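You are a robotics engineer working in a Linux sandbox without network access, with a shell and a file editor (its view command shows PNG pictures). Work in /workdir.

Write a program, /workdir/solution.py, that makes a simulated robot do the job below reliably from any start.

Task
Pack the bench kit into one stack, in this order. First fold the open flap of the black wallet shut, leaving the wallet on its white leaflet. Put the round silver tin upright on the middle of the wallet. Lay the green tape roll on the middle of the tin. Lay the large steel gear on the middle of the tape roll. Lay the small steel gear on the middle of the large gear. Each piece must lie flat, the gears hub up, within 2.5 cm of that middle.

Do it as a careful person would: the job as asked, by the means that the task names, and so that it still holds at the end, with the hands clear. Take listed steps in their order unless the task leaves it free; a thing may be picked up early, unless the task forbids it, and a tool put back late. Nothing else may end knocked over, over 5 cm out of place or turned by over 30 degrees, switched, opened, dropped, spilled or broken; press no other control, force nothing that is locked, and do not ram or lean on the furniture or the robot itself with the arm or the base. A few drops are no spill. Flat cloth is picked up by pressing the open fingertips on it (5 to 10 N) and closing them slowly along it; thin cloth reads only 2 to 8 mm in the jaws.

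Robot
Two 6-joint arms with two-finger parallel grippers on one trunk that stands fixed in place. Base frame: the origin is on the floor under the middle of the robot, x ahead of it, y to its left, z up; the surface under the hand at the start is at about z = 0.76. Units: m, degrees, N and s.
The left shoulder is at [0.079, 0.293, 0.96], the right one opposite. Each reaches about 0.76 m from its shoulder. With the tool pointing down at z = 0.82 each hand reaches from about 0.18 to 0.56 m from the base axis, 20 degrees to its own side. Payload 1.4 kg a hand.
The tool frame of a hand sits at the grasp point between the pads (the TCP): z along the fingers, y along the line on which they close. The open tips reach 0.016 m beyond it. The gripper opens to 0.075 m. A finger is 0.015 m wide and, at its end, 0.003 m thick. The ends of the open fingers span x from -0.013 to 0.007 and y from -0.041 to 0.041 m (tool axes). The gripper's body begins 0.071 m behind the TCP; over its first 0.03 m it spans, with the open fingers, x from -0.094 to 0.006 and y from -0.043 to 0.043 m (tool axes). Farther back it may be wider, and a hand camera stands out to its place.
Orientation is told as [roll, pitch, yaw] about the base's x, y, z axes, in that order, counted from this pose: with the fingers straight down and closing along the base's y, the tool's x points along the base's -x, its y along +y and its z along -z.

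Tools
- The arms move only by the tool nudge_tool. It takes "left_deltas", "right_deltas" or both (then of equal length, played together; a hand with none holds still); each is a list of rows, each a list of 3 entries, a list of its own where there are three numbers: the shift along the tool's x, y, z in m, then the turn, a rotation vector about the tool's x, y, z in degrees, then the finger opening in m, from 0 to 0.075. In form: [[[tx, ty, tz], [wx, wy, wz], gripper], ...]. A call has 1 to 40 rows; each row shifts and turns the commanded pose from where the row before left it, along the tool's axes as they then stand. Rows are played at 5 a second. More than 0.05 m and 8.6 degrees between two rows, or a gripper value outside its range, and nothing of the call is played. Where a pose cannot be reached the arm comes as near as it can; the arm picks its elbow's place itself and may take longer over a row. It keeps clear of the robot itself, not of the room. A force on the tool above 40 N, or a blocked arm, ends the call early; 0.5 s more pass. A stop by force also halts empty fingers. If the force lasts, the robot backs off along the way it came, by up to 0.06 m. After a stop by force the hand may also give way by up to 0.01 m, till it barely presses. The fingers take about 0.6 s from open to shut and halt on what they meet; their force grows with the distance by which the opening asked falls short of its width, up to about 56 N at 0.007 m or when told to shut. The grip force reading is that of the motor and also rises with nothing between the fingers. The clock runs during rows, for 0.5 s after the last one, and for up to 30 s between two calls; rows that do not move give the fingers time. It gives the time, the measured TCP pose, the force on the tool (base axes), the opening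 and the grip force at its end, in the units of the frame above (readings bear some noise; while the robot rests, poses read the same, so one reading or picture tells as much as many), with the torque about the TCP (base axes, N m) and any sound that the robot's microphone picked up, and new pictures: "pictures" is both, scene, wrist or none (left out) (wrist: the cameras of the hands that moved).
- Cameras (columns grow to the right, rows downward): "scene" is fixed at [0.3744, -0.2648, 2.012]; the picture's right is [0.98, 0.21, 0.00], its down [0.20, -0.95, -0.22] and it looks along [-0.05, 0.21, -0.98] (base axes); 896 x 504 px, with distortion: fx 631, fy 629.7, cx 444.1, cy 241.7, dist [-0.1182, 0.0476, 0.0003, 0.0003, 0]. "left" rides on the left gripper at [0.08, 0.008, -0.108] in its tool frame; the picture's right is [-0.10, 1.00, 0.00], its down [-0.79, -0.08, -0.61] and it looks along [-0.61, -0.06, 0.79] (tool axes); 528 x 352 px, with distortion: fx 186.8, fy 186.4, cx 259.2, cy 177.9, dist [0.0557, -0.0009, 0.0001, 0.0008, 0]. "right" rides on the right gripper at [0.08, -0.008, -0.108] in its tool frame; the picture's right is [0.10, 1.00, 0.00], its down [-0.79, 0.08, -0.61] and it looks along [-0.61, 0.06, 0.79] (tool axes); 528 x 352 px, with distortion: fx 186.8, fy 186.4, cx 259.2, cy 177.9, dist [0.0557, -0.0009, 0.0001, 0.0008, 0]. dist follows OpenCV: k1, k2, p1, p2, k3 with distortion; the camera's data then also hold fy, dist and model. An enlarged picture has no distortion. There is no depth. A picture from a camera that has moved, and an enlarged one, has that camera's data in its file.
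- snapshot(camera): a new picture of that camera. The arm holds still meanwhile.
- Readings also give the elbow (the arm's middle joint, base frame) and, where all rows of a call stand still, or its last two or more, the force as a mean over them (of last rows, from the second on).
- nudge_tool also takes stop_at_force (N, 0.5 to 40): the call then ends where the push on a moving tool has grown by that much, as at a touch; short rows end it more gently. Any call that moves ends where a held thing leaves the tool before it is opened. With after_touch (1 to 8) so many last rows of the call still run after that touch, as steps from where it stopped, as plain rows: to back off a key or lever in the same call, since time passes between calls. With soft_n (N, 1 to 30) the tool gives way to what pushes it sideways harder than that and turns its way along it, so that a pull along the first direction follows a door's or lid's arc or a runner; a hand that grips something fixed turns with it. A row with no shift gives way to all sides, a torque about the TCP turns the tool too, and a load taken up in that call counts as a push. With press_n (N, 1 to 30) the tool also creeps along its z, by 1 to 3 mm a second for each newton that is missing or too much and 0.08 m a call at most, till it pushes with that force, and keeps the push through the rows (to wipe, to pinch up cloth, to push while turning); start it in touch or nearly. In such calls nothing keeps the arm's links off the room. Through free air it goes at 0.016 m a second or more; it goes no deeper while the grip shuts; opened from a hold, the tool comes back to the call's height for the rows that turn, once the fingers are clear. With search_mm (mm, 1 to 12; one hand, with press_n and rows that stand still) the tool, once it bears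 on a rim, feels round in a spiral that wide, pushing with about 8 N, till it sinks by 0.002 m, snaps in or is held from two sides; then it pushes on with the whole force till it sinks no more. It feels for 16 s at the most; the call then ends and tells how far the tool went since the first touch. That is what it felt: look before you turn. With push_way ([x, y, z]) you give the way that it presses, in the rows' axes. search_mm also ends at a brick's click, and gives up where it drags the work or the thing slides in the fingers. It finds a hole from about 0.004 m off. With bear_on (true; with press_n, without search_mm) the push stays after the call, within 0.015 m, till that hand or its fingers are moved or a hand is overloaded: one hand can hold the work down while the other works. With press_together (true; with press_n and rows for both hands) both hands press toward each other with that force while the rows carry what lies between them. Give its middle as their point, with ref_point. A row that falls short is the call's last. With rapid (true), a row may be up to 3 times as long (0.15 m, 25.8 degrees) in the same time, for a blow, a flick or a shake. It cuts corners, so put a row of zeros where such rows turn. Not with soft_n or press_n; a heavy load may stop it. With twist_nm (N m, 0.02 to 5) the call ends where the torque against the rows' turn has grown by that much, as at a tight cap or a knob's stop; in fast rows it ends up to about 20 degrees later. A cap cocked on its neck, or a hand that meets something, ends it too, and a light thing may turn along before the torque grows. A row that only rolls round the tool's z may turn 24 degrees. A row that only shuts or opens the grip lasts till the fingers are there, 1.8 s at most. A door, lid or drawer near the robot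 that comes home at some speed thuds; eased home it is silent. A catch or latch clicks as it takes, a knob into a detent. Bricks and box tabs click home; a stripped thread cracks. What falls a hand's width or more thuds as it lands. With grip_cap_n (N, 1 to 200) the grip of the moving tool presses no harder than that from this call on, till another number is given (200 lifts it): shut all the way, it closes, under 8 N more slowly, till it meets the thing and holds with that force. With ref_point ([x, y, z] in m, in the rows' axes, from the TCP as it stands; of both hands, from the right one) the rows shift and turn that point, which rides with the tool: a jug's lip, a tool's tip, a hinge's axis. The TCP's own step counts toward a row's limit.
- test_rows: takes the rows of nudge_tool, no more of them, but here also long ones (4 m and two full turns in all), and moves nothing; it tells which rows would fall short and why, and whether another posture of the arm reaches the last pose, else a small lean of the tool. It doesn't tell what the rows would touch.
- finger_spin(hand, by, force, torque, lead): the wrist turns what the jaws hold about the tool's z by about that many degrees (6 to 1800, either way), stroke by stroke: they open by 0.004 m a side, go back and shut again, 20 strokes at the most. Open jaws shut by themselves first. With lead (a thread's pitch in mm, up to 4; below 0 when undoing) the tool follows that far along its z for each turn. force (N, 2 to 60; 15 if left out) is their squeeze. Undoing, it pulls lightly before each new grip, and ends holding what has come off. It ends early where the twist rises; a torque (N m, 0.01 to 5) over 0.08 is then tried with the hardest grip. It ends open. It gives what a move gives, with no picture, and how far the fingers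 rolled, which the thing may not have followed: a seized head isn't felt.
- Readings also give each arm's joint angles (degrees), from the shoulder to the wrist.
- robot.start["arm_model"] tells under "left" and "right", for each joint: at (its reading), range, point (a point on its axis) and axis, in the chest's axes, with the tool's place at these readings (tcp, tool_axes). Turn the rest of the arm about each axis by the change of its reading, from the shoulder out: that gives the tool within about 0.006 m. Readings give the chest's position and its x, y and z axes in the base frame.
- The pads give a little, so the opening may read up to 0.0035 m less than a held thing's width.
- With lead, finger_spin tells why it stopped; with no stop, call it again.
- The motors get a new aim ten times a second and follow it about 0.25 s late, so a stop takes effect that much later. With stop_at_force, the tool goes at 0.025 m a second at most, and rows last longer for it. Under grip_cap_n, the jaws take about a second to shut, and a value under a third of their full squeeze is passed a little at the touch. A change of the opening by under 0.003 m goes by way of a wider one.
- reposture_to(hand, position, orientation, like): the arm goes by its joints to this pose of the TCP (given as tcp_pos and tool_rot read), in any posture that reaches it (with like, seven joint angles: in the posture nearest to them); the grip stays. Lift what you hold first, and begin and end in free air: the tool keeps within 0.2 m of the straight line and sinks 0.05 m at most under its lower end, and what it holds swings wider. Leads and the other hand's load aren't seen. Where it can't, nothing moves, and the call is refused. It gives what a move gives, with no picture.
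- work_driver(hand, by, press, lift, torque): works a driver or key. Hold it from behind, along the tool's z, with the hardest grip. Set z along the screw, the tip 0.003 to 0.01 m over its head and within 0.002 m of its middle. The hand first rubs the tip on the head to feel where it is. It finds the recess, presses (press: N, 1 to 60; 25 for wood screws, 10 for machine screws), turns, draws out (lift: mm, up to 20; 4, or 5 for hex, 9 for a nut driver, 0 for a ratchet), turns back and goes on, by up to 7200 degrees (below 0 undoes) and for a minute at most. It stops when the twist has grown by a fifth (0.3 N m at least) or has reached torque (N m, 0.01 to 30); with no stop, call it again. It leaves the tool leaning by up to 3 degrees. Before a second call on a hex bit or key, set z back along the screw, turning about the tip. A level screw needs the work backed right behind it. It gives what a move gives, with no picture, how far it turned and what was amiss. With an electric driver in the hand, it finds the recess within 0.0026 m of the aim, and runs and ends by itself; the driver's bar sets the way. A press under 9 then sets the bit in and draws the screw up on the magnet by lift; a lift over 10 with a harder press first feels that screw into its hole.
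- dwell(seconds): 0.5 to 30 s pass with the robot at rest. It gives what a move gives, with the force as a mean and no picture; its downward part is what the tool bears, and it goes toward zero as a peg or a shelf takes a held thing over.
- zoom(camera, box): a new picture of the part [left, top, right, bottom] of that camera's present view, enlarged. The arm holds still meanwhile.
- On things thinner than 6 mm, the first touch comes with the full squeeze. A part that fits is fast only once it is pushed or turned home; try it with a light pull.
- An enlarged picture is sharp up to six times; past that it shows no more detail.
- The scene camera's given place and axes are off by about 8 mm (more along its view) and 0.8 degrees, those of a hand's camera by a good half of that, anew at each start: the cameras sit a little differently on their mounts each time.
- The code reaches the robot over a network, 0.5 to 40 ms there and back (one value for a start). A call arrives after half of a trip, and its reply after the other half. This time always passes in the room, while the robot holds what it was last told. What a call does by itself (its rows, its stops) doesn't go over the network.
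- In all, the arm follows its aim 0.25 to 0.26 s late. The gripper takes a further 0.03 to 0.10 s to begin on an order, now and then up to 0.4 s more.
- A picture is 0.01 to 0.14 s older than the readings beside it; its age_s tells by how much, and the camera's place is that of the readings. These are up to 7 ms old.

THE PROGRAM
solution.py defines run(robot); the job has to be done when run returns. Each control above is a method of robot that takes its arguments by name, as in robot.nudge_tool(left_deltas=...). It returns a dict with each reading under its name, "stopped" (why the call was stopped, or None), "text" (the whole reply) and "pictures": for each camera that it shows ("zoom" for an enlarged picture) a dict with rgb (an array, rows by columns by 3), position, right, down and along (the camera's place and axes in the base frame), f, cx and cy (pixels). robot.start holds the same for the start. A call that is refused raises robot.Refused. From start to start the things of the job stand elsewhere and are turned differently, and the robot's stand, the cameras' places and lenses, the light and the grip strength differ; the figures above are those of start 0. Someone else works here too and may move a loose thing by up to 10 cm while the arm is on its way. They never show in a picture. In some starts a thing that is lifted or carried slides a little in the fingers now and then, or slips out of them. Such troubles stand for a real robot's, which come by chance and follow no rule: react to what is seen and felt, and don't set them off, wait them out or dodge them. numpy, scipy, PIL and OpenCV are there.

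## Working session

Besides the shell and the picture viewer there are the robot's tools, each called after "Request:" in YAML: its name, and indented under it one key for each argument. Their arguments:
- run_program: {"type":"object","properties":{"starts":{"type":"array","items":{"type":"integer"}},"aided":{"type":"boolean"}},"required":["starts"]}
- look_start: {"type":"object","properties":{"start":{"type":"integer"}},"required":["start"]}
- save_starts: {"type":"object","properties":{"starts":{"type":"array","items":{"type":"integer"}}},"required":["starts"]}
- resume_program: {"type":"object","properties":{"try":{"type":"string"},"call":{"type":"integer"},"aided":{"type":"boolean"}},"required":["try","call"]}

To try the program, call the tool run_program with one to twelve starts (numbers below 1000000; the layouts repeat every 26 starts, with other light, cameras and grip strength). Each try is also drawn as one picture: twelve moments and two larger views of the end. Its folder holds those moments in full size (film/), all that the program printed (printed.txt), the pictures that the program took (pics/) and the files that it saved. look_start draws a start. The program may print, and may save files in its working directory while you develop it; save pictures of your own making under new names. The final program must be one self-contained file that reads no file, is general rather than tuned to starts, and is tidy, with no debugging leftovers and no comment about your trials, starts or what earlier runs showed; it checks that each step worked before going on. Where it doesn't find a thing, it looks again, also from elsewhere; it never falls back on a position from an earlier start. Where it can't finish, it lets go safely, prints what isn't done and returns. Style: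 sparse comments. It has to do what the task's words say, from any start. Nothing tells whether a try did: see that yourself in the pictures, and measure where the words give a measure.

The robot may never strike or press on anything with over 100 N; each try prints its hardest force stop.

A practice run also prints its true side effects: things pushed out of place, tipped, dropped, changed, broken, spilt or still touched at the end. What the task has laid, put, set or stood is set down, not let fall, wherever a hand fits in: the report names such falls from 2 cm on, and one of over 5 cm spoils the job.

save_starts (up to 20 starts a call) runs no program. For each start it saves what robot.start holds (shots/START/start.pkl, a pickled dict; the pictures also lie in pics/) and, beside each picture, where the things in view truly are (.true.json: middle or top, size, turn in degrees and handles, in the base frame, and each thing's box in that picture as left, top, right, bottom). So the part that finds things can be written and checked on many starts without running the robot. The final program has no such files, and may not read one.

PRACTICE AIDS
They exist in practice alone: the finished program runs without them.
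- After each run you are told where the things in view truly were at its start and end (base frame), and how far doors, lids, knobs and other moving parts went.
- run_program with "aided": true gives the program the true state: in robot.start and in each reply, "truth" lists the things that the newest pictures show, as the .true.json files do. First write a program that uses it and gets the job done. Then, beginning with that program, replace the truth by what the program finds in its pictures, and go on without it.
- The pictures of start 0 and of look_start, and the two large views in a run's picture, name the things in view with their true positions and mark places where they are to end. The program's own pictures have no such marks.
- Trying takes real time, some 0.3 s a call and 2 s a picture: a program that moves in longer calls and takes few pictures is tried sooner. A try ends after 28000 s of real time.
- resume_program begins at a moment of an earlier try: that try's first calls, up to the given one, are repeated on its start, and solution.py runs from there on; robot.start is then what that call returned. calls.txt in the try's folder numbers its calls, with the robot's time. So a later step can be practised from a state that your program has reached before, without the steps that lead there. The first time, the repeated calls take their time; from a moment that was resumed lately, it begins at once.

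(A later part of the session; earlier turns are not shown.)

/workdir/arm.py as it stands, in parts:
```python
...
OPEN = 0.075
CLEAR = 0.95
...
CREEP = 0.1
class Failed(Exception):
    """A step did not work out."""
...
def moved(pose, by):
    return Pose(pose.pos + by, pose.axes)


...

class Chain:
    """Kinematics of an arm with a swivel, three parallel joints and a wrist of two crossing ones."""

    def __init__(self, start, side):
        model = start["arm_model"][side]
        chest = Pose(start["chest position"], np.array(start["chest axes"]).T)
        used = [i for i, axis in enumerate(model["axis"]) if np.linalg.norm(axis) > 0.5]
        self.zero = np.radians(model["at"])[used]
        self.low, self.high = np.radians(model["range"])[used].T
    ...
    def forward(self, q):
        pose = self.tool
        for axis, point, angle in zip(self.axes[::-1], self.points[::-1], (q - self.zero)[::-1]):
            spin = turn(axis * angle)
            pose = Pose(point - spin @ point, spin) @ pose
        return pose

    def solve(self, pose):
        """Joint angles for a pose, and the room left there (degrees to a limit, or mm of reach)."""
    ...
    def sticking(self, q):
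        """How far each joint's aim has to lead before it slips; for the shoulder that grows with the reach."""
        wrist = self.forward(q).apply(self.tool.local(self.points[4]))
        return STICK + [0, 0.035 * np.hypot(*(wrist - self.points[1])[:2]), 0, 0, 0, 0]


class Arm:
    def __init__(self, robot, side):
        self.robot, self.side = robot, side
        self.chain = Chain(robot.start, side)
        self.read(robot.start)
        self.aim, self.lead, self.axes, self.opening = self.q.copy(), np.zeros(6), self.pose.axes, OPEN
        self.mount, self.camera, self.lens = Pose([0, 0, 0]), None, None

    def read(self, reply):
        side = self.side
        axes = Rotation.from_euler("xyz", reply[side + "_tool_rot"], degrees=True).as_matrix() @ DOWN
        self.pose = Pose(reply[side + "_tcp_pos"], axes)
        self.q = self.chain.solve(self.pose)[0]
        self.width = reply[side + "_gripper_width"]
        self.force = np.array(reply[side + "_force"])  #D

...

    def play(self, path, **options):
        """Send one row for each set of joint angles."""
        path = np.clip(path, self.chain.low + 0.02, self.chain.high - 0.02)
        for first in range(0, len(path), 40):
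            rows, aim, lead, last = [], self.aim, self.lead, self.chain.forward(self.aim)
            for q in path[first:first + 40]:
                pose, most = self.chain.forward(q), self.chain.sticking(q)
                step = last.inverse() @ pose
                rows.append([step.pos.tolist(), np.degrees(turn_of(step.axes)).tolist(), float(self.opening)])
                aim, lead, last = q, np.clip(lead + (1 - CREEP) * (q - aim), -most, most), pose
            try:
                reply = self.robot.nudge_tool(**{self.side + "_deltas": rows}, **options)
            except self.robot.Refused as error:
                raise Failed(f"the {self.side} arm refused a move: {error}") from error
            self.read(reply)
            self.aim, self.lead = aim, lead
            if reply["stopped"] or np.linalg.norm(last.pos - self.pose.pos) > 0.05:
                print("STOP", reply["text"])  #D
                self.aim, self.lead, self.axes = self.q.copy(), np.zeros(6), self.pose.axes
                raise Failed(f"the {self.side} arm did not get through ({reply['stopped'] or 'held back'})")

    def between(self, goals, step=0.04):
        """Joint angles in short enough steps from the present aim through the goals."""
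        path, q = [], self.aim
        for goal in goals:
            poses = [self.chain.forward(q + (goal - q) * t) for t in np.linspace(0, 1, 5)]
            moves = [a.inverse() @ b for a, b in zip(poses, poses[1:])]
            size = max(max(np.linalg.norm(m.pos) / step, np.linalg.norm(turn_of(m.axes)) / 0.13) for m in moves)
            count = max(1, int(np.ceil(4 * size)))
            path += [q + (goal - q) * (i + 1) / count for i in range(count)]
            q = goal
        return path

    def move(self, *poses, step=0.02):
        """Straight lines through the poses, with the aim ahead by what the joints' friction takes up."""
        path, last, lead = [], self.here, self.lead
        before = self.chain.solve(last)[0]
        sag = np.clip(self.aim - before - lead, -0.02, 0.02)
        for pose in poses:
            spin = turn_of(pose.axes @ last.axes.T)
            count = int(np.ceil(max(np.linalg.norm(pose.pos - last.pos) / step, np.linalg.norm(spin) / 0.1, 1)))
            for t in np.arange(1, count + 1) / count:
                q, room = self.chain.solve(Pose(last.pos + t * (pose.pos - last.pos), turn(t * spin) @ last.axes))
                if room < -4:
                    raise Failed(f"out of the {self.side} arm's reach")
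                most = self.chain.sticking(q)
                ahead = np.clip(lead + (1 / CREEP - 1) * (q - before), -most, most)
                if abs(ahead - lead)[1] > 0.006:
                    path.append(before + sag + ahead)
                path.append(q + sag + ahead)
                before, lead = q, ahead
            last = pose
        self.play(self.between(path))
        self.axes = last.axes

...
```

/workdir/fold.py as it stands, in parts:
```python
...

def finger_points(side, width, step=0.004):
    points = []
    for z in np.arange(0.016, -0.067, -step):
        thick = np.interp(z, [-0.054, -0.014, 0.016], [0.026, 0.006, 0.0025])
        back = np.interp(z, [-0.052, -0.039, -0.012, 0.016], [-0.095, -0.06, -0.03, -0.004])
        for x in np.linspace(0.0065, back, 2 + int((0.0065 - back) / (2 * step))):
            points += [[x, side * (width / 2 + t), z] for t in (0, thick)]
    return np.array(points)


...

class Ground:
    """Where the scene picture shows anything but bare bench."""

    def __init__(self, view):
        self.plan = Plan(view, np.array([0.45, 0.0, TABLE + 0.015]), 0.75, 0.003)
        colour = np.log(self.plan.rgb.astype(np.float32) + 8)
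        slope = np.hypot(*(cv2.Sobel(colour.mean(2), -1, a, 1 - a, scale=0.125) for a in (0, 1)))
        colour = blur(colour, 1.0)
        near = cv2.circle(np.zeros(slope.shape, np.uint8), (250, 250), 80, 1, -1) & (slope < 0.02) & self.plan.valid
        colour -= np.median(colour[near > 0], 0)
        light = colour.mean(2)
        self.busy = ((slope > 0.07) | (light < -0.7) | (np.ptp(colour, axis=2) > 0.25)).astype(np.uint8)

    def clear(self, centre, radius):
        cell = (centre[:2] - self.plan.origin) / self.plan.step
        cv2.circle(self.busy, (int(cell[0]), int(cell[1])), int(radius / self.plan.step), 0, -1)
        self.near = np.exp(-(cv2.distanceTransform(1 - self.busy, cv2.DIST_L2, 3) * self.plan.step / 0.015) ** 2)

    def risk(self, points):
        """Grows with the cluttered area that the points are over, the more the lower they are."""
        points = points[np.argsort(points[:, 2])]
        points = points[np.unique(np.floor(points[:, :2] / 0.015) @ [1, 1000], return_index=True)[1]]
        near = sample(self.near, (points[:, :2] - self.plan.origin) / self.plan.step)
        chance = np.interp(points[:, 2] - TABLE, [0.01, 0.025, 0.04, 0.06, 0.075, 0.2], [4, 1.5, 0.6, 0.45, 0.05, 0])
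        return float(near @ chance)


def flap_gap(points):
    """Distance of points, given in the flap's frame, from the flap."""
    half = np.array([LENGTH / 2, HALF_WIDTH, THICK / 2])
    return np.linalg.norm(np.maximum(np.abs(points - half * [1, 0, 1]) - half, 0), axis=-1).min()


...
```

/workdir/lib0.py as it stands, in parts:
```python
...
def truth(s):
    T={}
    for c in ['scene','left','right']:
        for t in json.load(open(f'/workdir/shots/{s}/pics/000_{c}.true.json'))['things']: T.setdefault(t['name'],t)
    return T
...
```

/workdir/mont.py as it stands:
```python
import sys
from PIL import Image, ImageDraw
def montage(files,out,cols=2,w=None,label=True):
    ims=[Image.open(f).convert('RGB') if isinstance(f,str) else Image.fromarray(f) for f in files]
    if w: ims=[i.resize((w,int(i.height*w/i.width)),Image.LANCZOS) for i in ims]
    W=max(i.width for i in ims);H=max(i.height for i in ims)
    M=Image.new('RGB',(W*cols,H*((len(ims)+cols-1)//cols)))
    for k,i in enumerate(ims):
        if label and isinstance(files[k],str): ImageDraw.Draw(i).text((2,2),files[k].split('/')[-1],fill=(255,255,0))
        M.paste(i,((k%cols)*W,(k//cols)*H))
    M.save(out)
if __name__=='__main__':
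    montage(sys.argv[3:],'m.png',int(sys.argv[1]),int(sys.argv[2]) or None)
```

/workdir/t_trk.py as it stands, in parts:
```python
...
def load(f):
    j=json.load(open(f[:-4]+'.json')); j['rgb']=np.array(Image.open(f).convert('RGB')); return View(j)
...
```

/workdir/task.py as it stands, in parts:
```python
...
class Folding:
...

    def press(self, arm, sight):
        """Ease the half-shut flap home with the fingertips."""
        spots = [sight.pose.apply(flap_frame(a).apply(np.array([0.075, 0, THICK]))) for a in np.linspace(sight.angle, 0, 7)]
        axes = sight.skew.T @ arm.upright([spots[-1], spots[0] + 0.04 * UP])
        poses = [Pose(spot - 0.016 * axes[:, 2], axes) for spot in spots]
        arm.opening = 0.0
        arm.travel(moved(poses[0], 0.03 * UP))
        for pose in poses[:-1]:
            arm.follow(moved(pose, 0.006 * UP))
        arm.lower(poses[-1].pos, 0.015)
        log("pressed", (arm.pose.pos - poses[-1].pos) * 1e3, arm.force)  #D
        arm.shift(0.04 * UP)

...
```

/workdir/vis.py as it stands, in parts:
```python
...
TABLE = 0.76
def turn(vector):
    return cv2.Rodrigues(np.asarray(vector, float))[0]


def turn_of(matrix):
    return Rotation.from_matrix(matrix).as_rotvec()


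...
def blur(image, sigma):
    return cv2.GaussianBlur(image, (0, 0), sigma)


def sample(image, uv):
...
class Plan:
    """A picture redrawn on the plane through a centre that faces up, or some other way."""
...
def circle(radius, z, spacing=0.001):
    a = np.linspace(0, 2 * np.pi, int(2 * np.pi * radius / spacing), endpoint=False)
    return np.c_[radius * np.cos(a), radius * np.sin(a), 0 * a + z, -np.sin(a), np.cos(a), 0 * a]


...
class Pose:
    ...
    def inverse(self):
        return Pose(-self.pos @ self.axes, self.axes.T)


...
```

```bash
cd /workdir && cat > t_ctl.py <<'E'
import pickle,numpy as np,sys
np.set_printoptions(precision=1,suppress=True,linewidth=200)
D=[dict(d,s=s) for s in (2,17) for d in pickle.load(open(f'runs/{sys.argv[1]}_start{s}/data.pkl','rb'))]
for v in range(3):
    for tag in range(3):
        E=np.array([d['err'] for d in D if d['variant']==v and d['tag']==tag]);K=np.array([d['k'] for d in D if d['variant']==v and d['tag']==tag])
        print(v,tag,'rms',np.sqrt((E**2).mean(0)),'max',np.abs(E).max(0),'z mean',np.array([E[K==k,2].mean() for k in range(7)]),'sd',np.array([E[K==k,2].std() for k in range(7)]))
for s in (2,17):
  for tag in range(3):
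    X=[d for d in D if d['s']==s and d['tag']==tag]
    L=np.degrees([d['aim']-d['q'] for d in X]); dq=np.degrees([d['q']-d['q0'] for d in X])
    with np.printoptions(precision=2):
        print(s,tag,'+',np.array([L[dq[:,j]>.3,j].mean() for j in range(4)]),'-',np.array([L[dq[:,j]<-.3,j].mean() for j in range(4)]),'sd',np.array([L[dq[:,j]>.3,j].std() for j in range(4)]),'band',np.degrees(X[0]['band'])[:4])
E
python3 t_ctl.py 026
```

```text
0 0 rms [1.  0.7 1.3] max [1.9 1.8 3.7] z mean [-0.5 -0.8 -0.6 -1.5 -0.3 -0.5 -1.4] sd [0.8 0.6 0.3 1.4 1.5 0.7 0.3]
0 1 rms [1.2 1.1 2.9] max [3.5 2.7 7.5] z mean [-2.  -1.9 -2.2 -2.9  0.7 -1.6 -1.1] sd [2.6 2.4 2.3 2.4 2.2 1.9 1.3]
0 2 rms [1.1 1.5 2.5] max [2.4 3.3 7. ] z mean [-0.5 -1.5 -2.1 -2.   1.5 -2.4 -2.3] sd [1.9 1.4 0.9 3.  1.6 1.1 1.4]
1 0 rms [1.  0.9 1. ] max [1.9 2.2 2.5] z mean [ 0.2 -0.2 -0.7 -1.  -0.   0.1 -0.9] sd [0.7 1.3 0.4 0.8 0.7 0.8 0.7]
1 1 rms [0.9 1.  1.9] max [2.  2.4 5.1] z mean [-1.8 -0.4 -0.1 -2.6 -0.3 -1.8 -1.1] sd [2.2 0.8 1.2 1.7 0.7 0.5 0.9]
1 2 rms [0.9 1.6 2.2] max [2.5 3.5 4.9] z mean [-0.4 -1.3 -0.2 -0.6  1.1 -3.1 -1.5] sd [2.5 1.7 1.  1.3 0.6 1.  2.3]
2 0 rms [1.  0.8 1.1] max [2.  1.7 3.9] z mean [ 0.2 -0.6 -0.3 -0.5  0.3 -0.2 -1.3] sd [0.6 1.1 0.3 0.9 0.9 0.9 1.2]
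2 1 rms [1.  1.1 2.1] max [2.4 2.5 5.5] z mean [-1.3 -0.1 -0.6 -1.1 -0.3 -1.1 -0.6] sd [1.9 1.3 1.4 2.5 1.7 2.6 1.7]
2 2 rms [0.8 1.5 2.4] max [1.8 3.8 5. ] z mean [-0.6  0.2  0.6 -1.4  2.4 -2.2 -1.1] sd [2.1 1.9 1.4 1.4 2.5 2.3 1.8]
2 0 + [0.25 0.57 0.42 0.23] - [-0.17 -0.63 -0.49 -0.55] sd [0.11 0.15 0.2  0.14] band [0.2  0.67 0.34 0.2 ]
2 1 + [0.14 0.62 0.54 0.16] - [-0.15 -1.02 -0.23 -0.57] sd [0.05 0.16 0.38 0.36] band [0.2  0.93 0.34 0.2 ]
2 2 + [0.1  0.5  0.67 0.03] - [-0.28 -1.14  0.05 -0.6 ] sd [0.06 0.19 0.26 0.31] band [0.2  0.96 0.34 0.2 ]
17 0 + [0.13 0.54 0.35 0.31] - [-0.42 -0.64 -0.42 -0.38] sd [0.12 0.17 0.24 0.2 ] band [0.2  0.67 0.34 0.2 ]
17 1 + [0.03 0.86 0.15 0.68] - [-0.42 -0.77 -0.82 -0.16] sd [0.09 0.15 0.29 0.27] band [0.2  0.93 0.34 0.2 ]
17 2 + [-0.03  0.86  0.11  0.73] - [-0.58 -0.73 -0.64 -0.08] sd [0.08 0.2  0.35 0.41] band [0.2  0.96 0.34 0.2 ]
```

```bash
cd /workdir && cat >> t_ctl.py <<'E'
for g in (0,.2,.35,.5):
    R=[]
    for s in (2,17):
        b=np.zeros(3)
        for d in [d for d in D if d['s']==s and d['variant']==1]:
            r=d['err']-b; b=b+g*r; R.append(r)
    R=np.array(R)
    with np.printoptions(precision=2): print(g,np.sqrt((R**2).mean(0)),np.abs(R).max(0))
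print(np.array([np.mean([d['rot'] for d in D if d['s']==s and d['tag']==t],0) for s in (2,17) for t in range(3)])*10)
E
python3 t_ctl.py 026 | tail -10
```

```text
0 [0.92 1.19 1.78] [2.49 3.5  5.1 ]
0.2 [0.79 0.87 1.73] [2.46 2.27 4.66]
0.35 [0.81 0.9  1.82] [2.4  2.47 5.32]
0.5 [0.84 0.94 1.93] [2.4  2.56 5.96]
[[ 1.5  1.8 -0.6]
 [ 1.8  2.2  0.5]
 [ 1.3  1.9  0.2]
 [ 1.2  1.2  0.4]
 [ 1.4  0.1  0.2]
 [ 1.1 -1.  -1. ]]
```

```bash
cd /workdir && python3 - <<'E'
import re
s=open('arm.py').read()
a=s.index("    def play(self"); b=s.index("    def between(self")
s=s[:a]+'''    def play(self, path, **options):
        """Send one row for each set of joint angles."""
        path = np.clip(path, self.chain.low + 0.02, self.chain.high - 0.02)
        for first in range(0, len(path), 40):
            poses = [self.chain.forward(q) for q in (self.aim, *path[first:first + 40])]
            steps = [a.inverse() @ b for a, b in zip(poses, poses[1:])]
            rows = [[step.pos.tolist(), np.degrees(turn_of(step.axes)).tolist(), float(self.opening)] for step in steps]
            try:
                reply = self.robot.nudge_tool(**{self.side + "_deltas": rows}, **options)
            except self.robot.Refused as error:
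                raise Failed(f"the {self.side} arm refused a move: {error}") from error
            self.read(reply)
            self.aim = path[first:first + 40][-1]
            if reply["stopped"] or np.linalg.norm(poses[-1].pos - self.pose.pos) > 0.05:
                print("STOP", reply["text"])  #D
                self.aim, self.axes = self.q.copy(), self.pose.axes
                raise Failed(f"the {self.side} arm did not get through ({reply['stopped'] or 'held back'})")

'''+s[b:]
a=s.index("    def move(self"); b=s.index("    def press(self")
s=s[:a]+'''    def move(self, *poses, step=0.02, free=True):
        """Straight lines through the poses, with the aim ahead by what the joints' friction takes up.

        What a free move misses by is made up for in the following ones.
        """
        path, last, before = [], self.pose, self.q
        most = self.chain.sticking(before)
        lead = np.clip(self.aim - before, -most, most)
        offset = self.chain.solve(moved(last, self.bias))[0] - before
        for pose in poses:
            spin = turn_of(pose.axes @ last.axes.T)
            count = int(np.ceil(max(np.linalg.norm(pose.pos - last.pos) / step, np.linalg.norm(spin) / 0.1, 1)))
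            for t in np.arange(1, count + 1) / count:
                stop = Pose(last.pos + t * (pose.pos - last.pos), turn(t * spin) @ last.axes)
                q, room = self.chain.solve(stop)
                if room < -4:
                    raise Failed(f"out of the {self.side} arm's reach")
                most = self.chain.sticking(q)
                ahead = np.clip(lead + (1 / CREEP - 1) * (q - before), -most, most)
                if abs(ahead - lead)[1] > 0.006:
                    path.append(before + offset + ahead)
                offset = self.chain.solve(moved(stop, self.bias))[0] - q
                path.append(q + offset + ahead)
                before, lead = q, ahead
            last = pose
        self.play(self.between(path))
        self.axes = last.axes
        if free:
            self.bias = np.clip(self.bias + 0.3 * np.clip(last.pos - self.pose.pos, -0.004, 0.004), -0.004, 0.004)
        print("         move", np.round((self.pose.pos - last.pos) * 1e3, 1), np.round(self.bias * 1e3, 1), "" if free else "c")  #D

    def shift(self, by, **options):
        self.move(moved(self.here, by), **options)

    def settle(self, pos, level=0.001, height=0.002, tries=3):
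        """Go to a place, correcting until the soft joints have brought the tool there."""
        for _ in range(tries):
            miss = pos - self.pose.pos
            if np.hypot(*miss[:2]) < level and abs(miss[2]) < height:
                break
            self.shift(miss, step=0.006)

    def follow(self, pose):
        """One short, slow step that may push something light."""
        self.move(pose, step=0.007, free=False)
        if np.linalg.norm(pose.pos - self.pose.pos) > 0.016:
            raise Failed(f"something is in the way of the {self.side} hand")

    def lower(self, pos, beyond=0.0):
        """Sink to a place and that far beyond it; True if something stalls the tool on the way."""
        short = 0.0
        trace = []  #D
        for _ in range(20):
            miss, height = pos - self.pose.pos, self.pose.pos[2]
            gap = -miss[2]
            if gap + beyond < 0.0015:
                break
            sink = min(gap - 0.008, 0.02) if gap > 0.013 else min(gap + beyond, max(gap, 0.005))
            if short > 0.003:
                sink = min(sink, 0.004)
                self.press(sink)
            else:
                self.shift(np.r_[miss[:2], -sink], step=0.005, free=gap > 0.013)
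            sunk = height - self.pose.pos[2]
            short = max(short + sink - sunk, 0) if sunk < 0.7 * sink else 0.0
            trace.append("%.1f(%.1f)" % ((self.pose.pos[2] - pos[2]) * 1e3, (sink - sunk) * 1e3))  #D
            if short > 0.009 and sunk < 0.4 * sink:
                print("      stall", *trace, np.round((self.pose.pos - pos)[:2] * 1e3, 1))  #D
                return True
        print("      lower", *trace, np.round((self.pose.pos - pos)[:2] * 1e3, 1))  #D
        return False

'''+s[b:]
s=s.replace("self.aim, self.lead, self.axes, self.opening = self.q.copy(), np.zeros(6), self.pose.axes, OPEN","self.aim, self.bias, self.axes, self.opening = self.q.copy(), np.zeros(3), self.pose.axes, OPEN")
open('arm.py','w').write(s)
E
grep -n "shift(" task.py; cut -c1-200 runs/025_start8/log.txt | grep -v follow | head -30; ls runs/025_start8/film
```

```text
115:        lifter.shift(0.03 * UP + 0.02 * sight.pose.axes[:, 0])
128:        arm.shift(0.04 * UP)
142:        arm.shift(0.04 * UP)
207:        arm.shift(0.035 * UP, 0.012)
291:            arm.shift(0.02 * UP)
fingers left 0.991 [1.4 3.9 6.3]
fingers right 0.995 [-10.8  -4.6  10.3]
scene wallet 0.963 [ 0.463 -0.148  0.771] yaw -81.9 angle 165.5
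wallet right 0.777 off [20.6  6.5 -2.6] angle 148.4 skew [-4.8 -3.2  1.2]
{'side': 'right', 'turned': 40, 'tilt': 69, 'spin': -70, 'across': 0.022, 'slant': np.float64(0.15), 'gap': 47, 'room': 23, 'low': 35, 'risk': 5.9} (0, 28, 45, 0, 37) 60.0
wallet left 0.772 off [ 29.7 -23.1  20.1] angle 149.3 skew [ 2.1  2.9 -1.7]
      stall 9.7(-2.2) 0.2(0.2) -0.7(4.1) -0.9(3.8) -1.1(3.8) [ 1.6 -4.5]
pinned [ 1.7 -4.3 -1.4] [-2.4  1.8  3.7]
viewpoint 4.33 [-10. -17. 103.] [-0. -0. 40.]
STOP time: 55.1
left_tcp_pos: [0.4694, -0.0867, 0.8007]
left_tool_rot: [-24.6, -22.7, 4.9]
left_force: [0.4, 0.0, 0.6]
left_moment: [-0.02, -0.04, -0.01]
left_gripper_width: 0.0
left_gripper_force: 33.9
left_joint angles: [39.6, 52.5, 0.0, 74.9, 19.7, 87.2, 40.4]
left_elbow: [0.237, 0.1539, 1.121]
right_tcp_pos: [0.4588, -0.3206, 0.9548]
right_tool_rot: [57.6, 5.2, -46.3]
right_force: [-2.0, 1.5, 0.5]
right_moment: [-0.17, 0.04, -0.07]
right_gripper_width: 0.075
right_gripper_force: 0.1
right_joint angles: [-25.0, 18.8, 0.0, 109.3, 25.7, 36.4, 37.6]
right_elbow: [0.155, -0.3441, 1.2098]
right joints allow a turn about the tool's z of: [80.0, -160.0]
the right wrist leant on something, up to 7 N
chest position: [-0.0, 0.0001, 0.9601]
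chest axes: [[1.0, 0.0, 0.0], [0.0, 1.0, 0.0], [0.0, 0.0, 1.0]]
00_0s.png
01_22s.png
02_51s.png
03_68s.png
04_96s.png
05_121s.png
06_146s.png
07_182s.png
08_213s.png
09_256s.png
10_302s.png
11_370s.png
```

View /workdir/runs/025_start8/film.png

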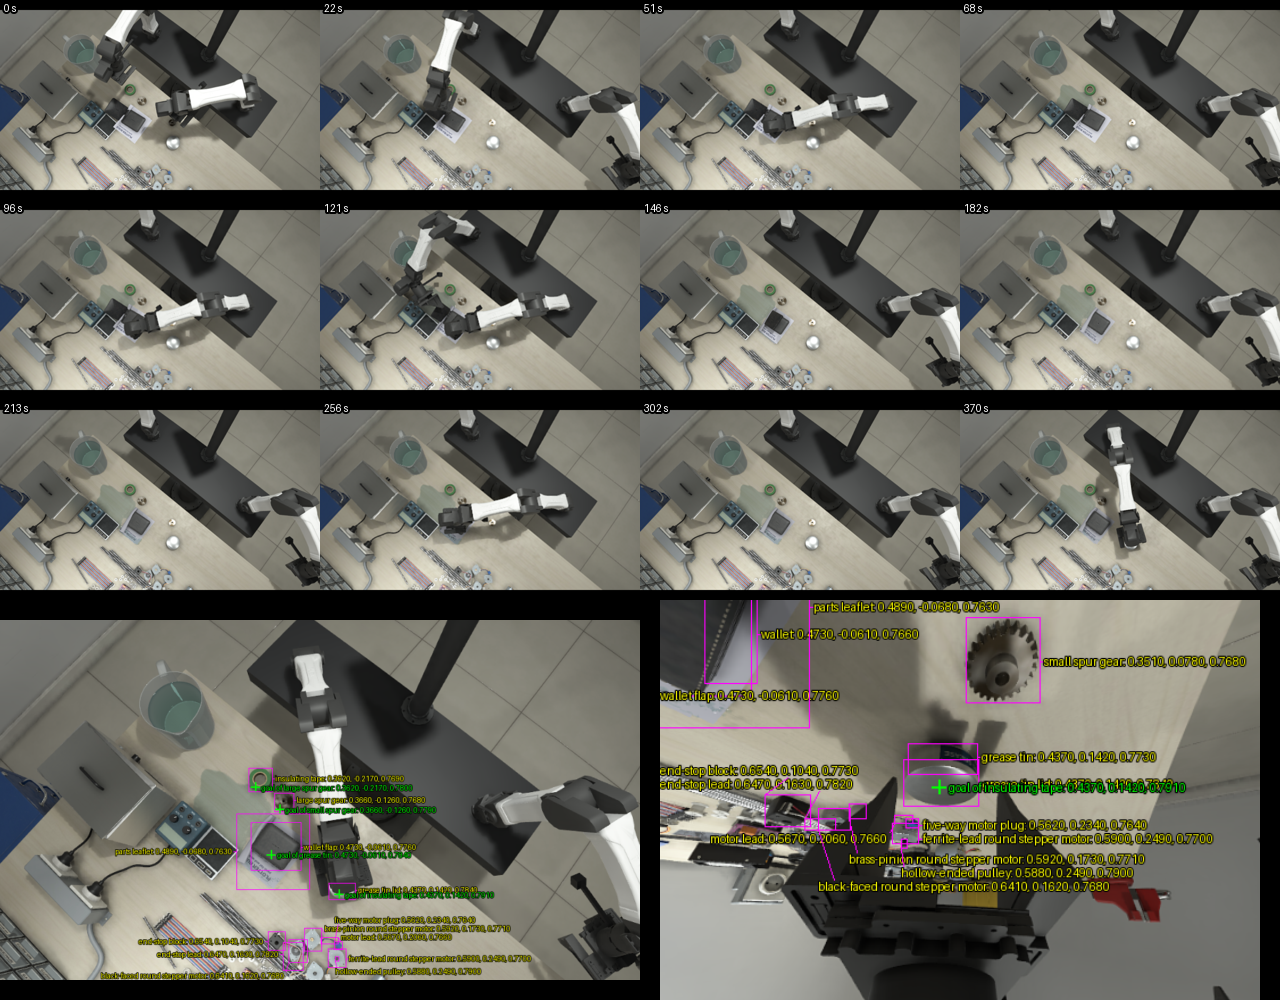

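```bash
cd /workdir && cat lib0.py | tail -22; python3 - <<'E'
from lib0 import *
import numpy as np, json, glob
T=truth(8)
print(type(T)); 
for t in (T if isinstance(T,list) else T.values()): print(str(t)[:260])
E
```

```text
    def goq(s,qs,deg=6,**kw):
        way=[];q=s.qc()
        for Q in qs:
            n=max(1,int(np.ceil(np.degrees(np.abs(Q-q).max())/deg)))
            way+=[s.kin.fk(q+(Q-q)*(i+1)/n)[:2] for i in range(n)];q=Q
        return s.go(way,step=.049,turn=8.5,**kw)
    def park(s):
        q=s.qc();up=np.radians([0,5,92,62,90,0]);up[0]=q[0];P=up.copy();P[0]=np.radians(-70)
        if s.cp[2]<.93: s.go([([s.cp[0],s.cp[1],s.cp[2]+.05],s.cR)])
        return s.goq([up,P])
    def goto(s,p,R,**kw):
        hi=np.array([p[0],p[1],max(p[2],.93)]);q,e=s.kin.ik(hi,R)
        q0=s.qc()
        if abs(q0[0]-q[0])>.8: q0[0]=q[0];s.goq([q0,q])
        else: s.goq([q])
        return s.go([(p,R)],**kw)
    def grip(s,g,n=3,**kw):
        s.g=g;r=s.robot.nudge_tool(**{s.side+'_deltas':[[[0,0,0],[0,0,0],g]]*n},**kw);s.read(r);return r
    def log(s,tag=''):
        qc,_=s.kin.ik(s.cp,s.cR,s.q);qm,_=s.kin.ik(s.p,s.R,s.q)
        print(tag,'t',s.r['time'],'p',s.p,'err mm',((s.p-s.cp)*1e3).round(1),'rot',np.degrees(logR(s.R@s.cR.T)).round(1),'dq',np.degrees(qm-qc).round(2),'F',s.F,'w',s.w)
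def things(r): return {t['name']:t for t in r.get('truth',[])}
<class 'dict'>
{'name': 'wallet flap', 'centre': [0.493, -0.191, 0.792], 'moves': 'turns', 'axis': [0.99, 0.15, 0.02], 'pivot': [0.486, -0.142, 0.77], 'now': 148.6, 'shut_open': [0.0, 175.0], 'box': [292, 246, 359, 310]}
{'name': 'grease tin', 'centre': [0.43, 0.15, 0.773], 'size': [0.069, 0.069, 0.026], 'yaw': -90.0, 'tilt': 0, 'foot_top_z': [0.76, 0.786]}
{'name': 'wallet', 'centre': [0.478, -0.089, 0.768], 'size': [0.11, 0.088, 0.009], 'yaw': -81.0, 'tilt': 3, 'foot_top_z': [0.76, 0.776], 'box': [339, 278, 408, 342]}
{'name': 'insulating tape', 'centre': [0.362, -0.217, 0.769], 'size': [0.062, 0.062, 0.019], 'yaw': -112.0, 'tilt': 0, 'foot_top_z': [0.76, 0.779], 'box': [348, 207, 381, 240]}
{'name': 'grease tin lid', 'centre': [0.43, 0.15, 0.784], 'size': [0.072, 0.072, 0.008], 'yaw': -90.0, 'tilt': 0, 'foot_top_z': [0.78, 0.788], 'box': [465, 352, 505, 391]}
{'name': 'large spur gear', 'centre': [0.366, -0.126, 0.768], 'size': [0.052, 0.052, 0.016], 'yaw': 54.0, 'tilt': 0, 'foot_top_z': [0.76, 0.776], 'box': [384, 242, 411, 268]}
{'name': 'small spur gear', 'centre': [0.351, 0.078, 0.768], 'size': [0.04, 0.04, 0.016], 'yaw': -46.0, 'tilt': 0, 'foot_top_z': [0.76, 0.776], 'box': [472, 305, 492, 326]}
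{'name': 'tester power key', 'centre': [0.564, -0.25, 0.814], 'handles': [[0.564, -0.25, 0.815]], 'moves': 'slides', 'axis': [0.0, 0.0, -1.0], 'now': -0.0, 'shut_open': [0.0, 0.002], 'box': [273, 281, 282, 290]}
{'name': 'tester run key', 'centre': [0.564, -0.281, 0.814], 'handles': [[0.564, -0.281, 0.815]], 'moves': 'slides', 'axis': [0.0, 0.0, -1.0], 'now': -0.0, 'shut_open': [0.0, 0.002], 'box': [262, 271, 271, 280]}
{'name': 'tester ohm key', 'centre': [0.564, -0.312, 0.814], 'handles': [[0.564, -0.312, 0.815]], 'moves': 'slides', 'axis': [0.0, 0.0, -1.0], 'now': -0.0, 'shut_open': [0.0, 0.002], 'box': [250, 261, 258, 269]}
{'name': 'measuring jug', 'centre': [0.39, -0.53, 0.858], 'size': [0.234, 0.162, 0.196], 'yaw': -90.0, 'tilt': 0, 'foot_top_z': [0.76, 0.956], 'handles': [[0.39, -0.641, 0.868]], 'box': [172, 66, 284, 179]}
{'name': 'tester speed dial', 'centre': [0.595, -0.26, 0.821], 'handles': [[0.595, -0.26, 0.821]], 'moves': 'turns', 'axis': [0.0, 0.0, 1.0], 'pivot': [0.595, -0.26, 0.812], 'now': 0.0, 'shut_open': [0.0, 120.0], 'box': [255, 288, 268, 301]}
{'name': 'parts leaflet', 'centre': [0.493, -0.084, 0.762], 'corners': [[0.575, -0.148, 0.773], [0.567, -0.002, 0.76], [0.411, -0.013, 0.76], [0.421, -0.16, 0.764]], 'top_z': 0.781, 'own_corners': [[0.411, -0.013, 0.76], [0.41, -0.025, 0.764], [0.564, -0.012, 
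{'name': 'tester direction knob', 'centre': [0.595, -0.308, 0.821], 'handles': [[0.595, -0.308, 0.821]], 'moves': 'turns', 'axis': [0.0, 0.0, 1.0], 'pivot': [0.595, -0.308, 0.812], 'now': 0.0, 'shut_open': [0.0, 60.0], 'box': [237, 272, 251, 284]}
{'name': 'stepper tester', 'centre': [0.6, -0.23, 0.786], 'size': [0.2, 0.11, 0.052], 'yaw': -90.0, 'tilt': 0, 'foot_top_z': [0.76, 0.812], 'box': [217, 253, 326, 366]}
{'name': 'pinion', 'centre': [0.593, 0.171, 0.79], 'moves': 'turns', 'axis': [0.0, 0.0, 1.0], 'pivot': [0.593, 0.171, 0.783], 'now': -0.0, 'shut_open': [0.0, 360.0]}
```

```bash
cd /workdir && cat t_view.py; python3 mont.py 3 640 shots/6/pics/*scene.png shots/8/pics/*scene.png shots/5/pics/*scene.png shots/17/pics/*scene.png shots/10/pics/*scene.png shots/19/pics/*scene.png
```

```text
from fold import *
from lib0 import start,truth
import time,sys
np.set_printoptions(precision=3,suppress=True,linewidth=200)
class R: pass
class G:
    def risk(self,p): return 0.
for n in range(26):
    r=R();r.start=start(n);T=truth(n);arms=[Arm(r,'left'),Arm(r,'right')]
    if 'wallet flap' not in T: print(n,'no');continue
    y=np.radians(T['wallet']['yaw']);hinge=Pose(T['wallet flap']['pivot'],turn(y*UP));angle=T['wallet flap']['now']
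    for a in arms:
        v=View(r.start['pictures'][a.side]);a.camera=a.pose.inverse()@Pose(v.pos,v.axes)
    t=time.time()
    s,h,u=plan_fold(arms,hinge,angle,G())
    print(n,hinge.pos[:2],round(T['wallet']['yaw']),list(s.info.values()),h and h.info,u,end=' ')
    viewpoint(s.arm,hinge@s.entry(angle)[0],hinge,angle,h)
```

View /workdir/m.png

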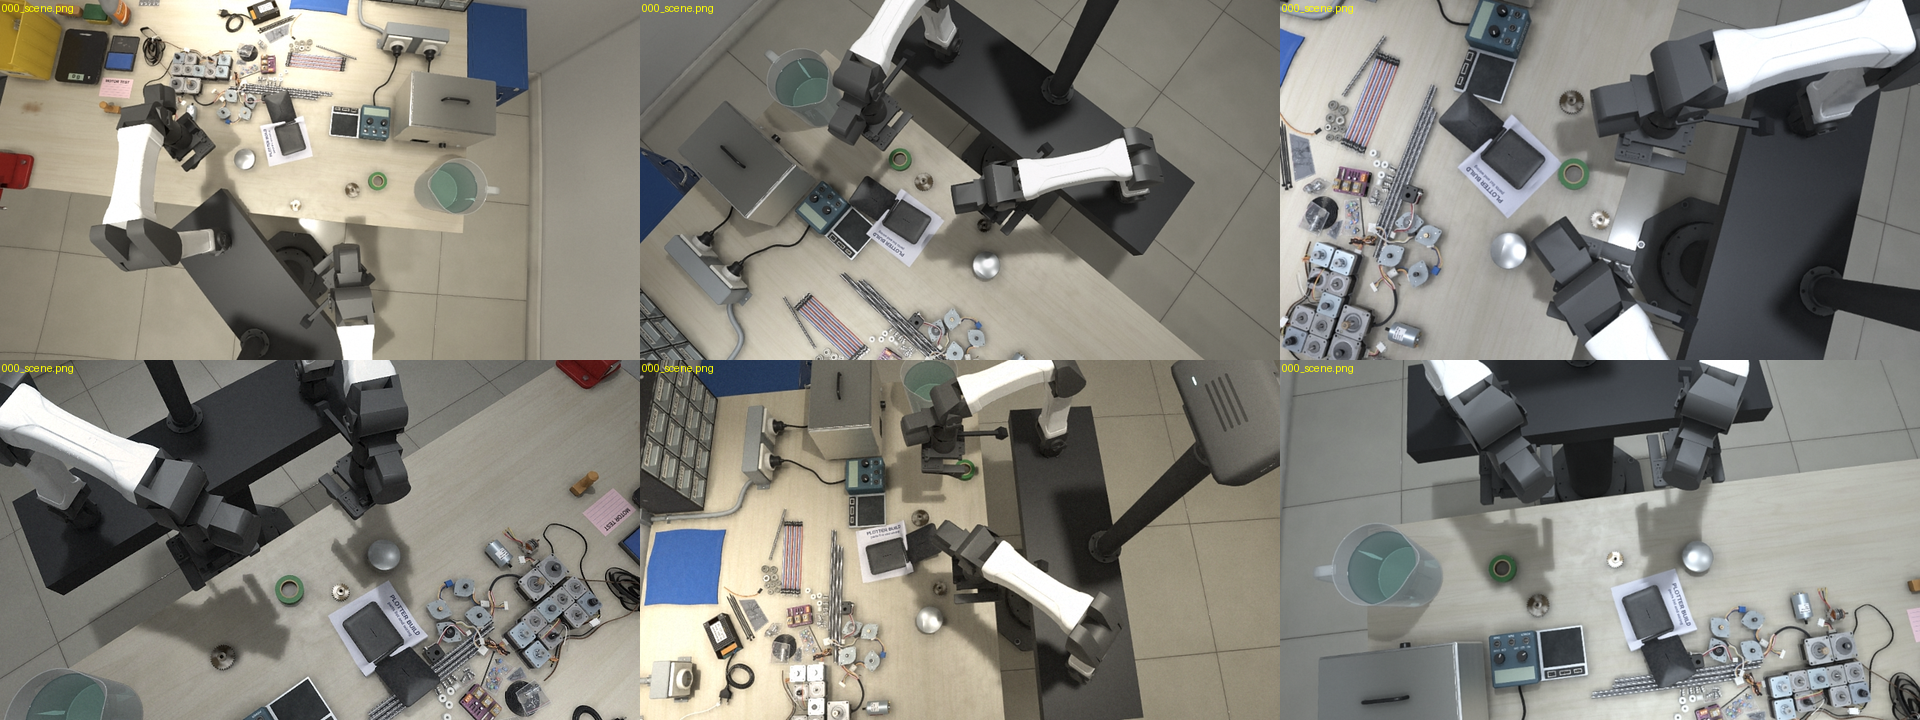

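```bash
cd /workdir && python3 - <<'E'
s=open('fold.py').read()
a=s.index("def finger_points"); b=s.index("class Ground")
geom=s[a:b]
s=s[:a]+s[b:]
a=s.index("class Ground"); b=s.index("def flap_gap")
s=s[:a]+'''def disc(size):
    return cv2.getStructuringElement(cv2.MORPH_ELLIPSE, (size, size))


class Ground:
    """Where the scene picture shows anything but bare bench; what is large and well off the work may be tall."""

    def __init__(self, view, spot):
        self.plan = Plan(view, np.array([0.45, 0.0, TABLE + 0.015]), 0.75, 0.003)
        colour = np.log(self.plan.rgb.astype(np.float32) + 8)
        slope = np.hypot(*(cv2.Sobel(colour.mean(2), -1, a, 1 - a, scale=0.125) for a in (0, 1)))
        colour = blur(colour, 1.0)
        near = cv2.circle(np.zeros(slope.shape, np.uint8), (250, 250), 80, 1, -1) & (slope < 0.02) & self.plan.valid
        colour -= np.median(colour[near > 0], 0)
        light = colour.mean(2)
        self.busy = ((slope > 0.07) | (light < -0.7) | (np.ptp(colour, axis=2) > 0.25)).astype(np.uint8)
        large = cv2.morphologyEx(cv2.morphologyEx(self.busy, cv2.MORPH_CLOSE, disc(7)), cv2.MORPH_OPEN, disc(29))
        self.tall = self.without(large, spot, 0.24, 0.04)

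    def without(self, cells, centre, radius, fade):
        """Wipe a disc from the cells and give the nearness to those that are left."""
        cell = (centre[:2] - self.plan.origin) / self.plan.step
        cv2.circle(cells, (int(cell[0]), int(cell[1])), int(radius / self.plan.step), 0, -1)
        return np.exp(-(cv2.distanceTransform(1 - cells, cv2.DIST_L2, 3) * self.plan.step / fade) ** 2)

    def clear(self, centre, radius):
        self.near = self.without(self.busy, centre, radius, 0.015)

    def risk(self, points):
        """Grows with the cluttered area that the points are over, the more the lower they are."""
        points = points[np.argsort(points[:, 2])]
        points = points[np.unique(np.floor(points[:, :2] / 0.015) @ [1, 1000], return_index=True)[1]]
        cells, height = (points[:, :2] - self.plan.origin) / self.plan.step, points[:, 2] - TABLE
        low = np.interp(height, [0.01, 0.025, 0.04, 0.06, 0.075, 0.2], [4, 1.5, 0.6, 0.45, 0.05, 0])
        high = np.interp(height, [CLEAR - TABLE - 0.04, CLEAR - TABLE], [4, 0])
        return float(sample(self.near, cells) @ low + sample(self.tall, cells) @ high)


'''+s[b:]
open('fold.py','w').write(s)
s=open('arm.py').read()
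a=s.index("class Chain")
s=s[:a]+geom+s[a:]
open('arm.py','w').write(s)
E
cat > t_tall.py <<'E'
from fold import *
from t_trk import load
import glob,json
from PIL import Image
fs=[]
for d in sorted(glob.glob('runs/025_start*'))+['runs/021_start6']:
    f=sorted(glob.glob(d+'/pics/*scene.png'))[0]
    f=[x for x in sorted(glob.glob(d+'/pics/*scene.png')) if not x.split('/')[-1].startswith('000')][0]
    v=load(f); n=int(d.split('start')[1])
    from lib0 import truth
    T=truth(n); spot=np.array(T['wallet']['centre'])
    g=Ground(v,spot); g.clear(spot,0.08)
    im=g.plan.rgb.astype(float); im[...,0]=im[...,0]*(1-.6*g.tall)+150*g.tall; im[...,2]=im[...,2]*(1-.5*g.near)+120*g.near
    Image.fromarray(im.astype(np.uint8).transpose(1,0,2)[::-1,::-1]).save(f'/tmp/tall{n}.png'); fs.append(f'/tmp/tall{n}.png')
print(*fs)
E
head -8 t_trk.py; python3 mont.py 5 380 $(python3 t_tall.py | tail -1)
```

```text
import pickle,sys,glob,time,json
from eyes import *
from PIL import Image
def load(f):
    j=json.load(open(f[:-4]+'.json')); j['rgb']=np.array(Image.open(f).convert('RGB')); return View(j)
if __name__=='__main__':
  for s in sys.argv[1:]:
    F=sorted(glob.glob(f'runs/021_start{s}/pics/*_scene.png'))[:8]
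```

View /workdir/m.png

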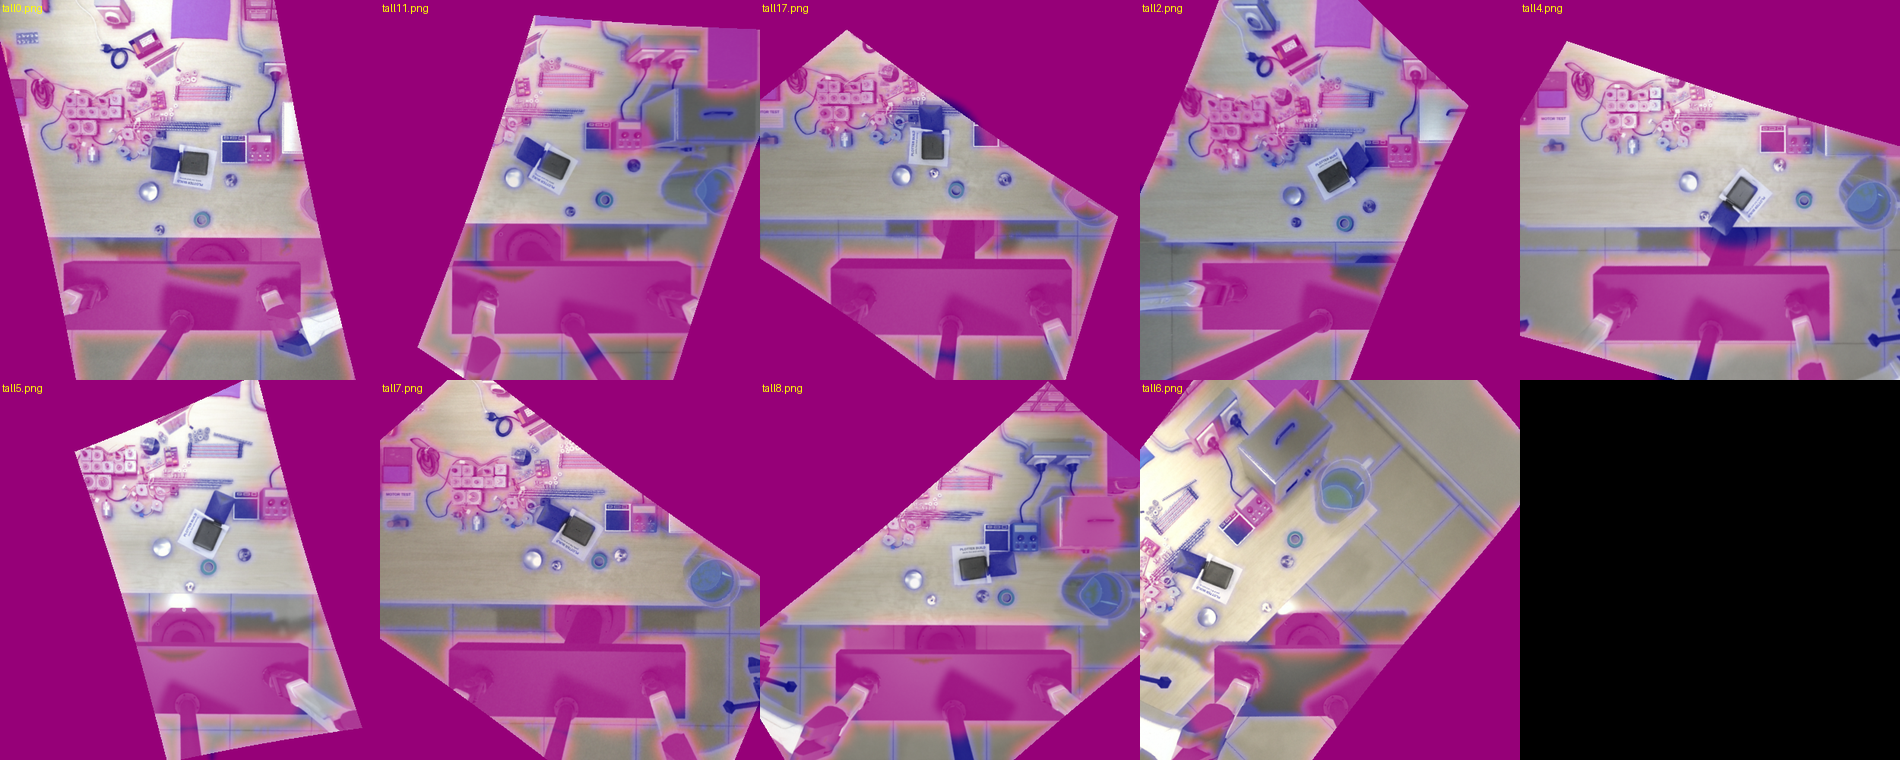

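```bash
cd /workdir && python3 - <<'E'
from lib0 import *
import numpy as np
names={}
for n in range(40):
    T=truth(n)
    for k,t in T.items():
        if 'foot_top_z' in t and t['foot_top_z'][1]>0.80: names.setdefault(k,[]).append((n,t['centre'],t['size'],t['yaw'],t['foot_top_z'][1]))
for k,v in names.items(): print(k,len(v),v[0])
for n in range(26):
    T=truth(n); print(n,[ (k[:5],T[k]['centre'][:2],T[k]['yaw']) for k in ('brass-pinion round stepper motor','measuring jug','stepper tester','wallet') if k in T])
E
```

```text
measuring jug 21 (1, [0.49, -0.53, 0.858], [0.234, 0.162, 0.196], -90.0, 0.956)
stepper tester 22 (4, [0.65, -0.28, 0.786], [0.2, 0.11, 0.052], -90.0, 0.812)
rubber stamp 2 (13, [0.57, 0.63, 0.794], [0.056, 0.026, 0.068], -90.0, 0.828)
0 [('walle', [0.545, -0.023], 85.0)]
1 [('brass', [0.692, 0.173], -146.0), ('measu', [0.49, -0.53], -90.0), ('walle', [0.659, 0.015], -82.0)]
2 [('brass', [0.592, 0.173], -146.0), ('measu', [0.39, -0.53], -90.0), ('walle', [0.51, -0.012], -59.0)]
3 [('brass', [0.642, 0.172], -146.0), ('walle', [0.605, -0.036], -78.0)]
4 [('measu', [0.44, -0.58], -90.0), ('stepp', [0.65, -0.28], -90.0), ('walle', [0.434, -0.106], 144.0)]
5 [('brass', [0.692, 0.122], -146.0), ('walle', [0.585, -0.079], -23.0)]
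6 [('brass', [0.368, 0.612], -101.0), ('walle', [0.437, 0.444], 69.0)]
7 [('brass', [0.642, 0.172], -146.0), ('walle', [0.597, -0.027], 62.0)]
8 [('measu', [0.39, -0.53], -90.0), ('stepp', [0.6, -0.23], -90.0), ('walle', [0.478, -0.089], -81.0)]
9 [('stepp', [0.65, -0.28], -90.0), ('walle', [0.627, -0.075], -71.0)]
10 [('measu', [0.39, -0.53], -90.0), ('stepp', [0.6, -0.23], -90.0), ('walle', [0.543, -0.04], -168.0)]
11 [('measu', [0.44, -0.48], -90.0), ('stepp', [0.65, -0.18], -90.0), ('walle', [0.535, 0.044], 66.0)]
12 [('measu', [0.39, -0.48], -90.0), ('stepp', [0.6, -0.18], -90.0), ('walle', [0.476, 0.01], -43.0)]
13 [('walle', [0.549, -0.03], 92.0)]
14 [('brass', [0.642, 0.122], -146.0), ('walle', [0.541, -0.092], 40.0)]
15 [('measu', [0.44, -0.48], -90.0), ('stepp', [0.65, -0.18], -90.0), ('walle', [0.602, -0.004], 76.0)]
16 [('brass', [0.592, 0.223], -146.0), ('stepp', [0.6, -0.18], -90.0), ('walle', [0.565, 0.031], -58.0)]
17 [('brass', [0.642, 0.223], -146.0), ('walle', [0.601, 0.08], 0.0)]
18 [('stepp', [0.6, -0.28], -90.0), ('walle', [0.573, 0.004], -89.0)]
19 [('measu', [0.44, -0.48], -90.0), ('walle', [0.591, 0.069], 13.0)]
20 [('measu', [0.44, -0.48], -90.0), ('stepp', [0.65, -0.18], -90.0), ('walle', [0.61, 0.039], -23.0)]
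21 [('measu', [0.44, -0.58], -90.0), ('stepp', [0.65, -0.28], -90.0), ('walle', [0.601, -0.081], 27.0)]
22 [('measu', [0.39, -0.53], -90.0), ('stepp', [0.6, -0.23], -90.0), ('walle', [0.474, -0.041], -78.0)]
23 [('measu', [0.44, -0.53], -90.0), ('stepp', [0.65, -0.23], -90.0), ('walle', [0.513, -0.012], 11.0)]
24 [('brass', [0.642, 0.122], -146.0), ('walle', [0.594, -0.045], 141.0)]
25 [('brass', [0.642, 0.172], -146.0), ('walle', [0.602, 0.047], -107.0)]
```

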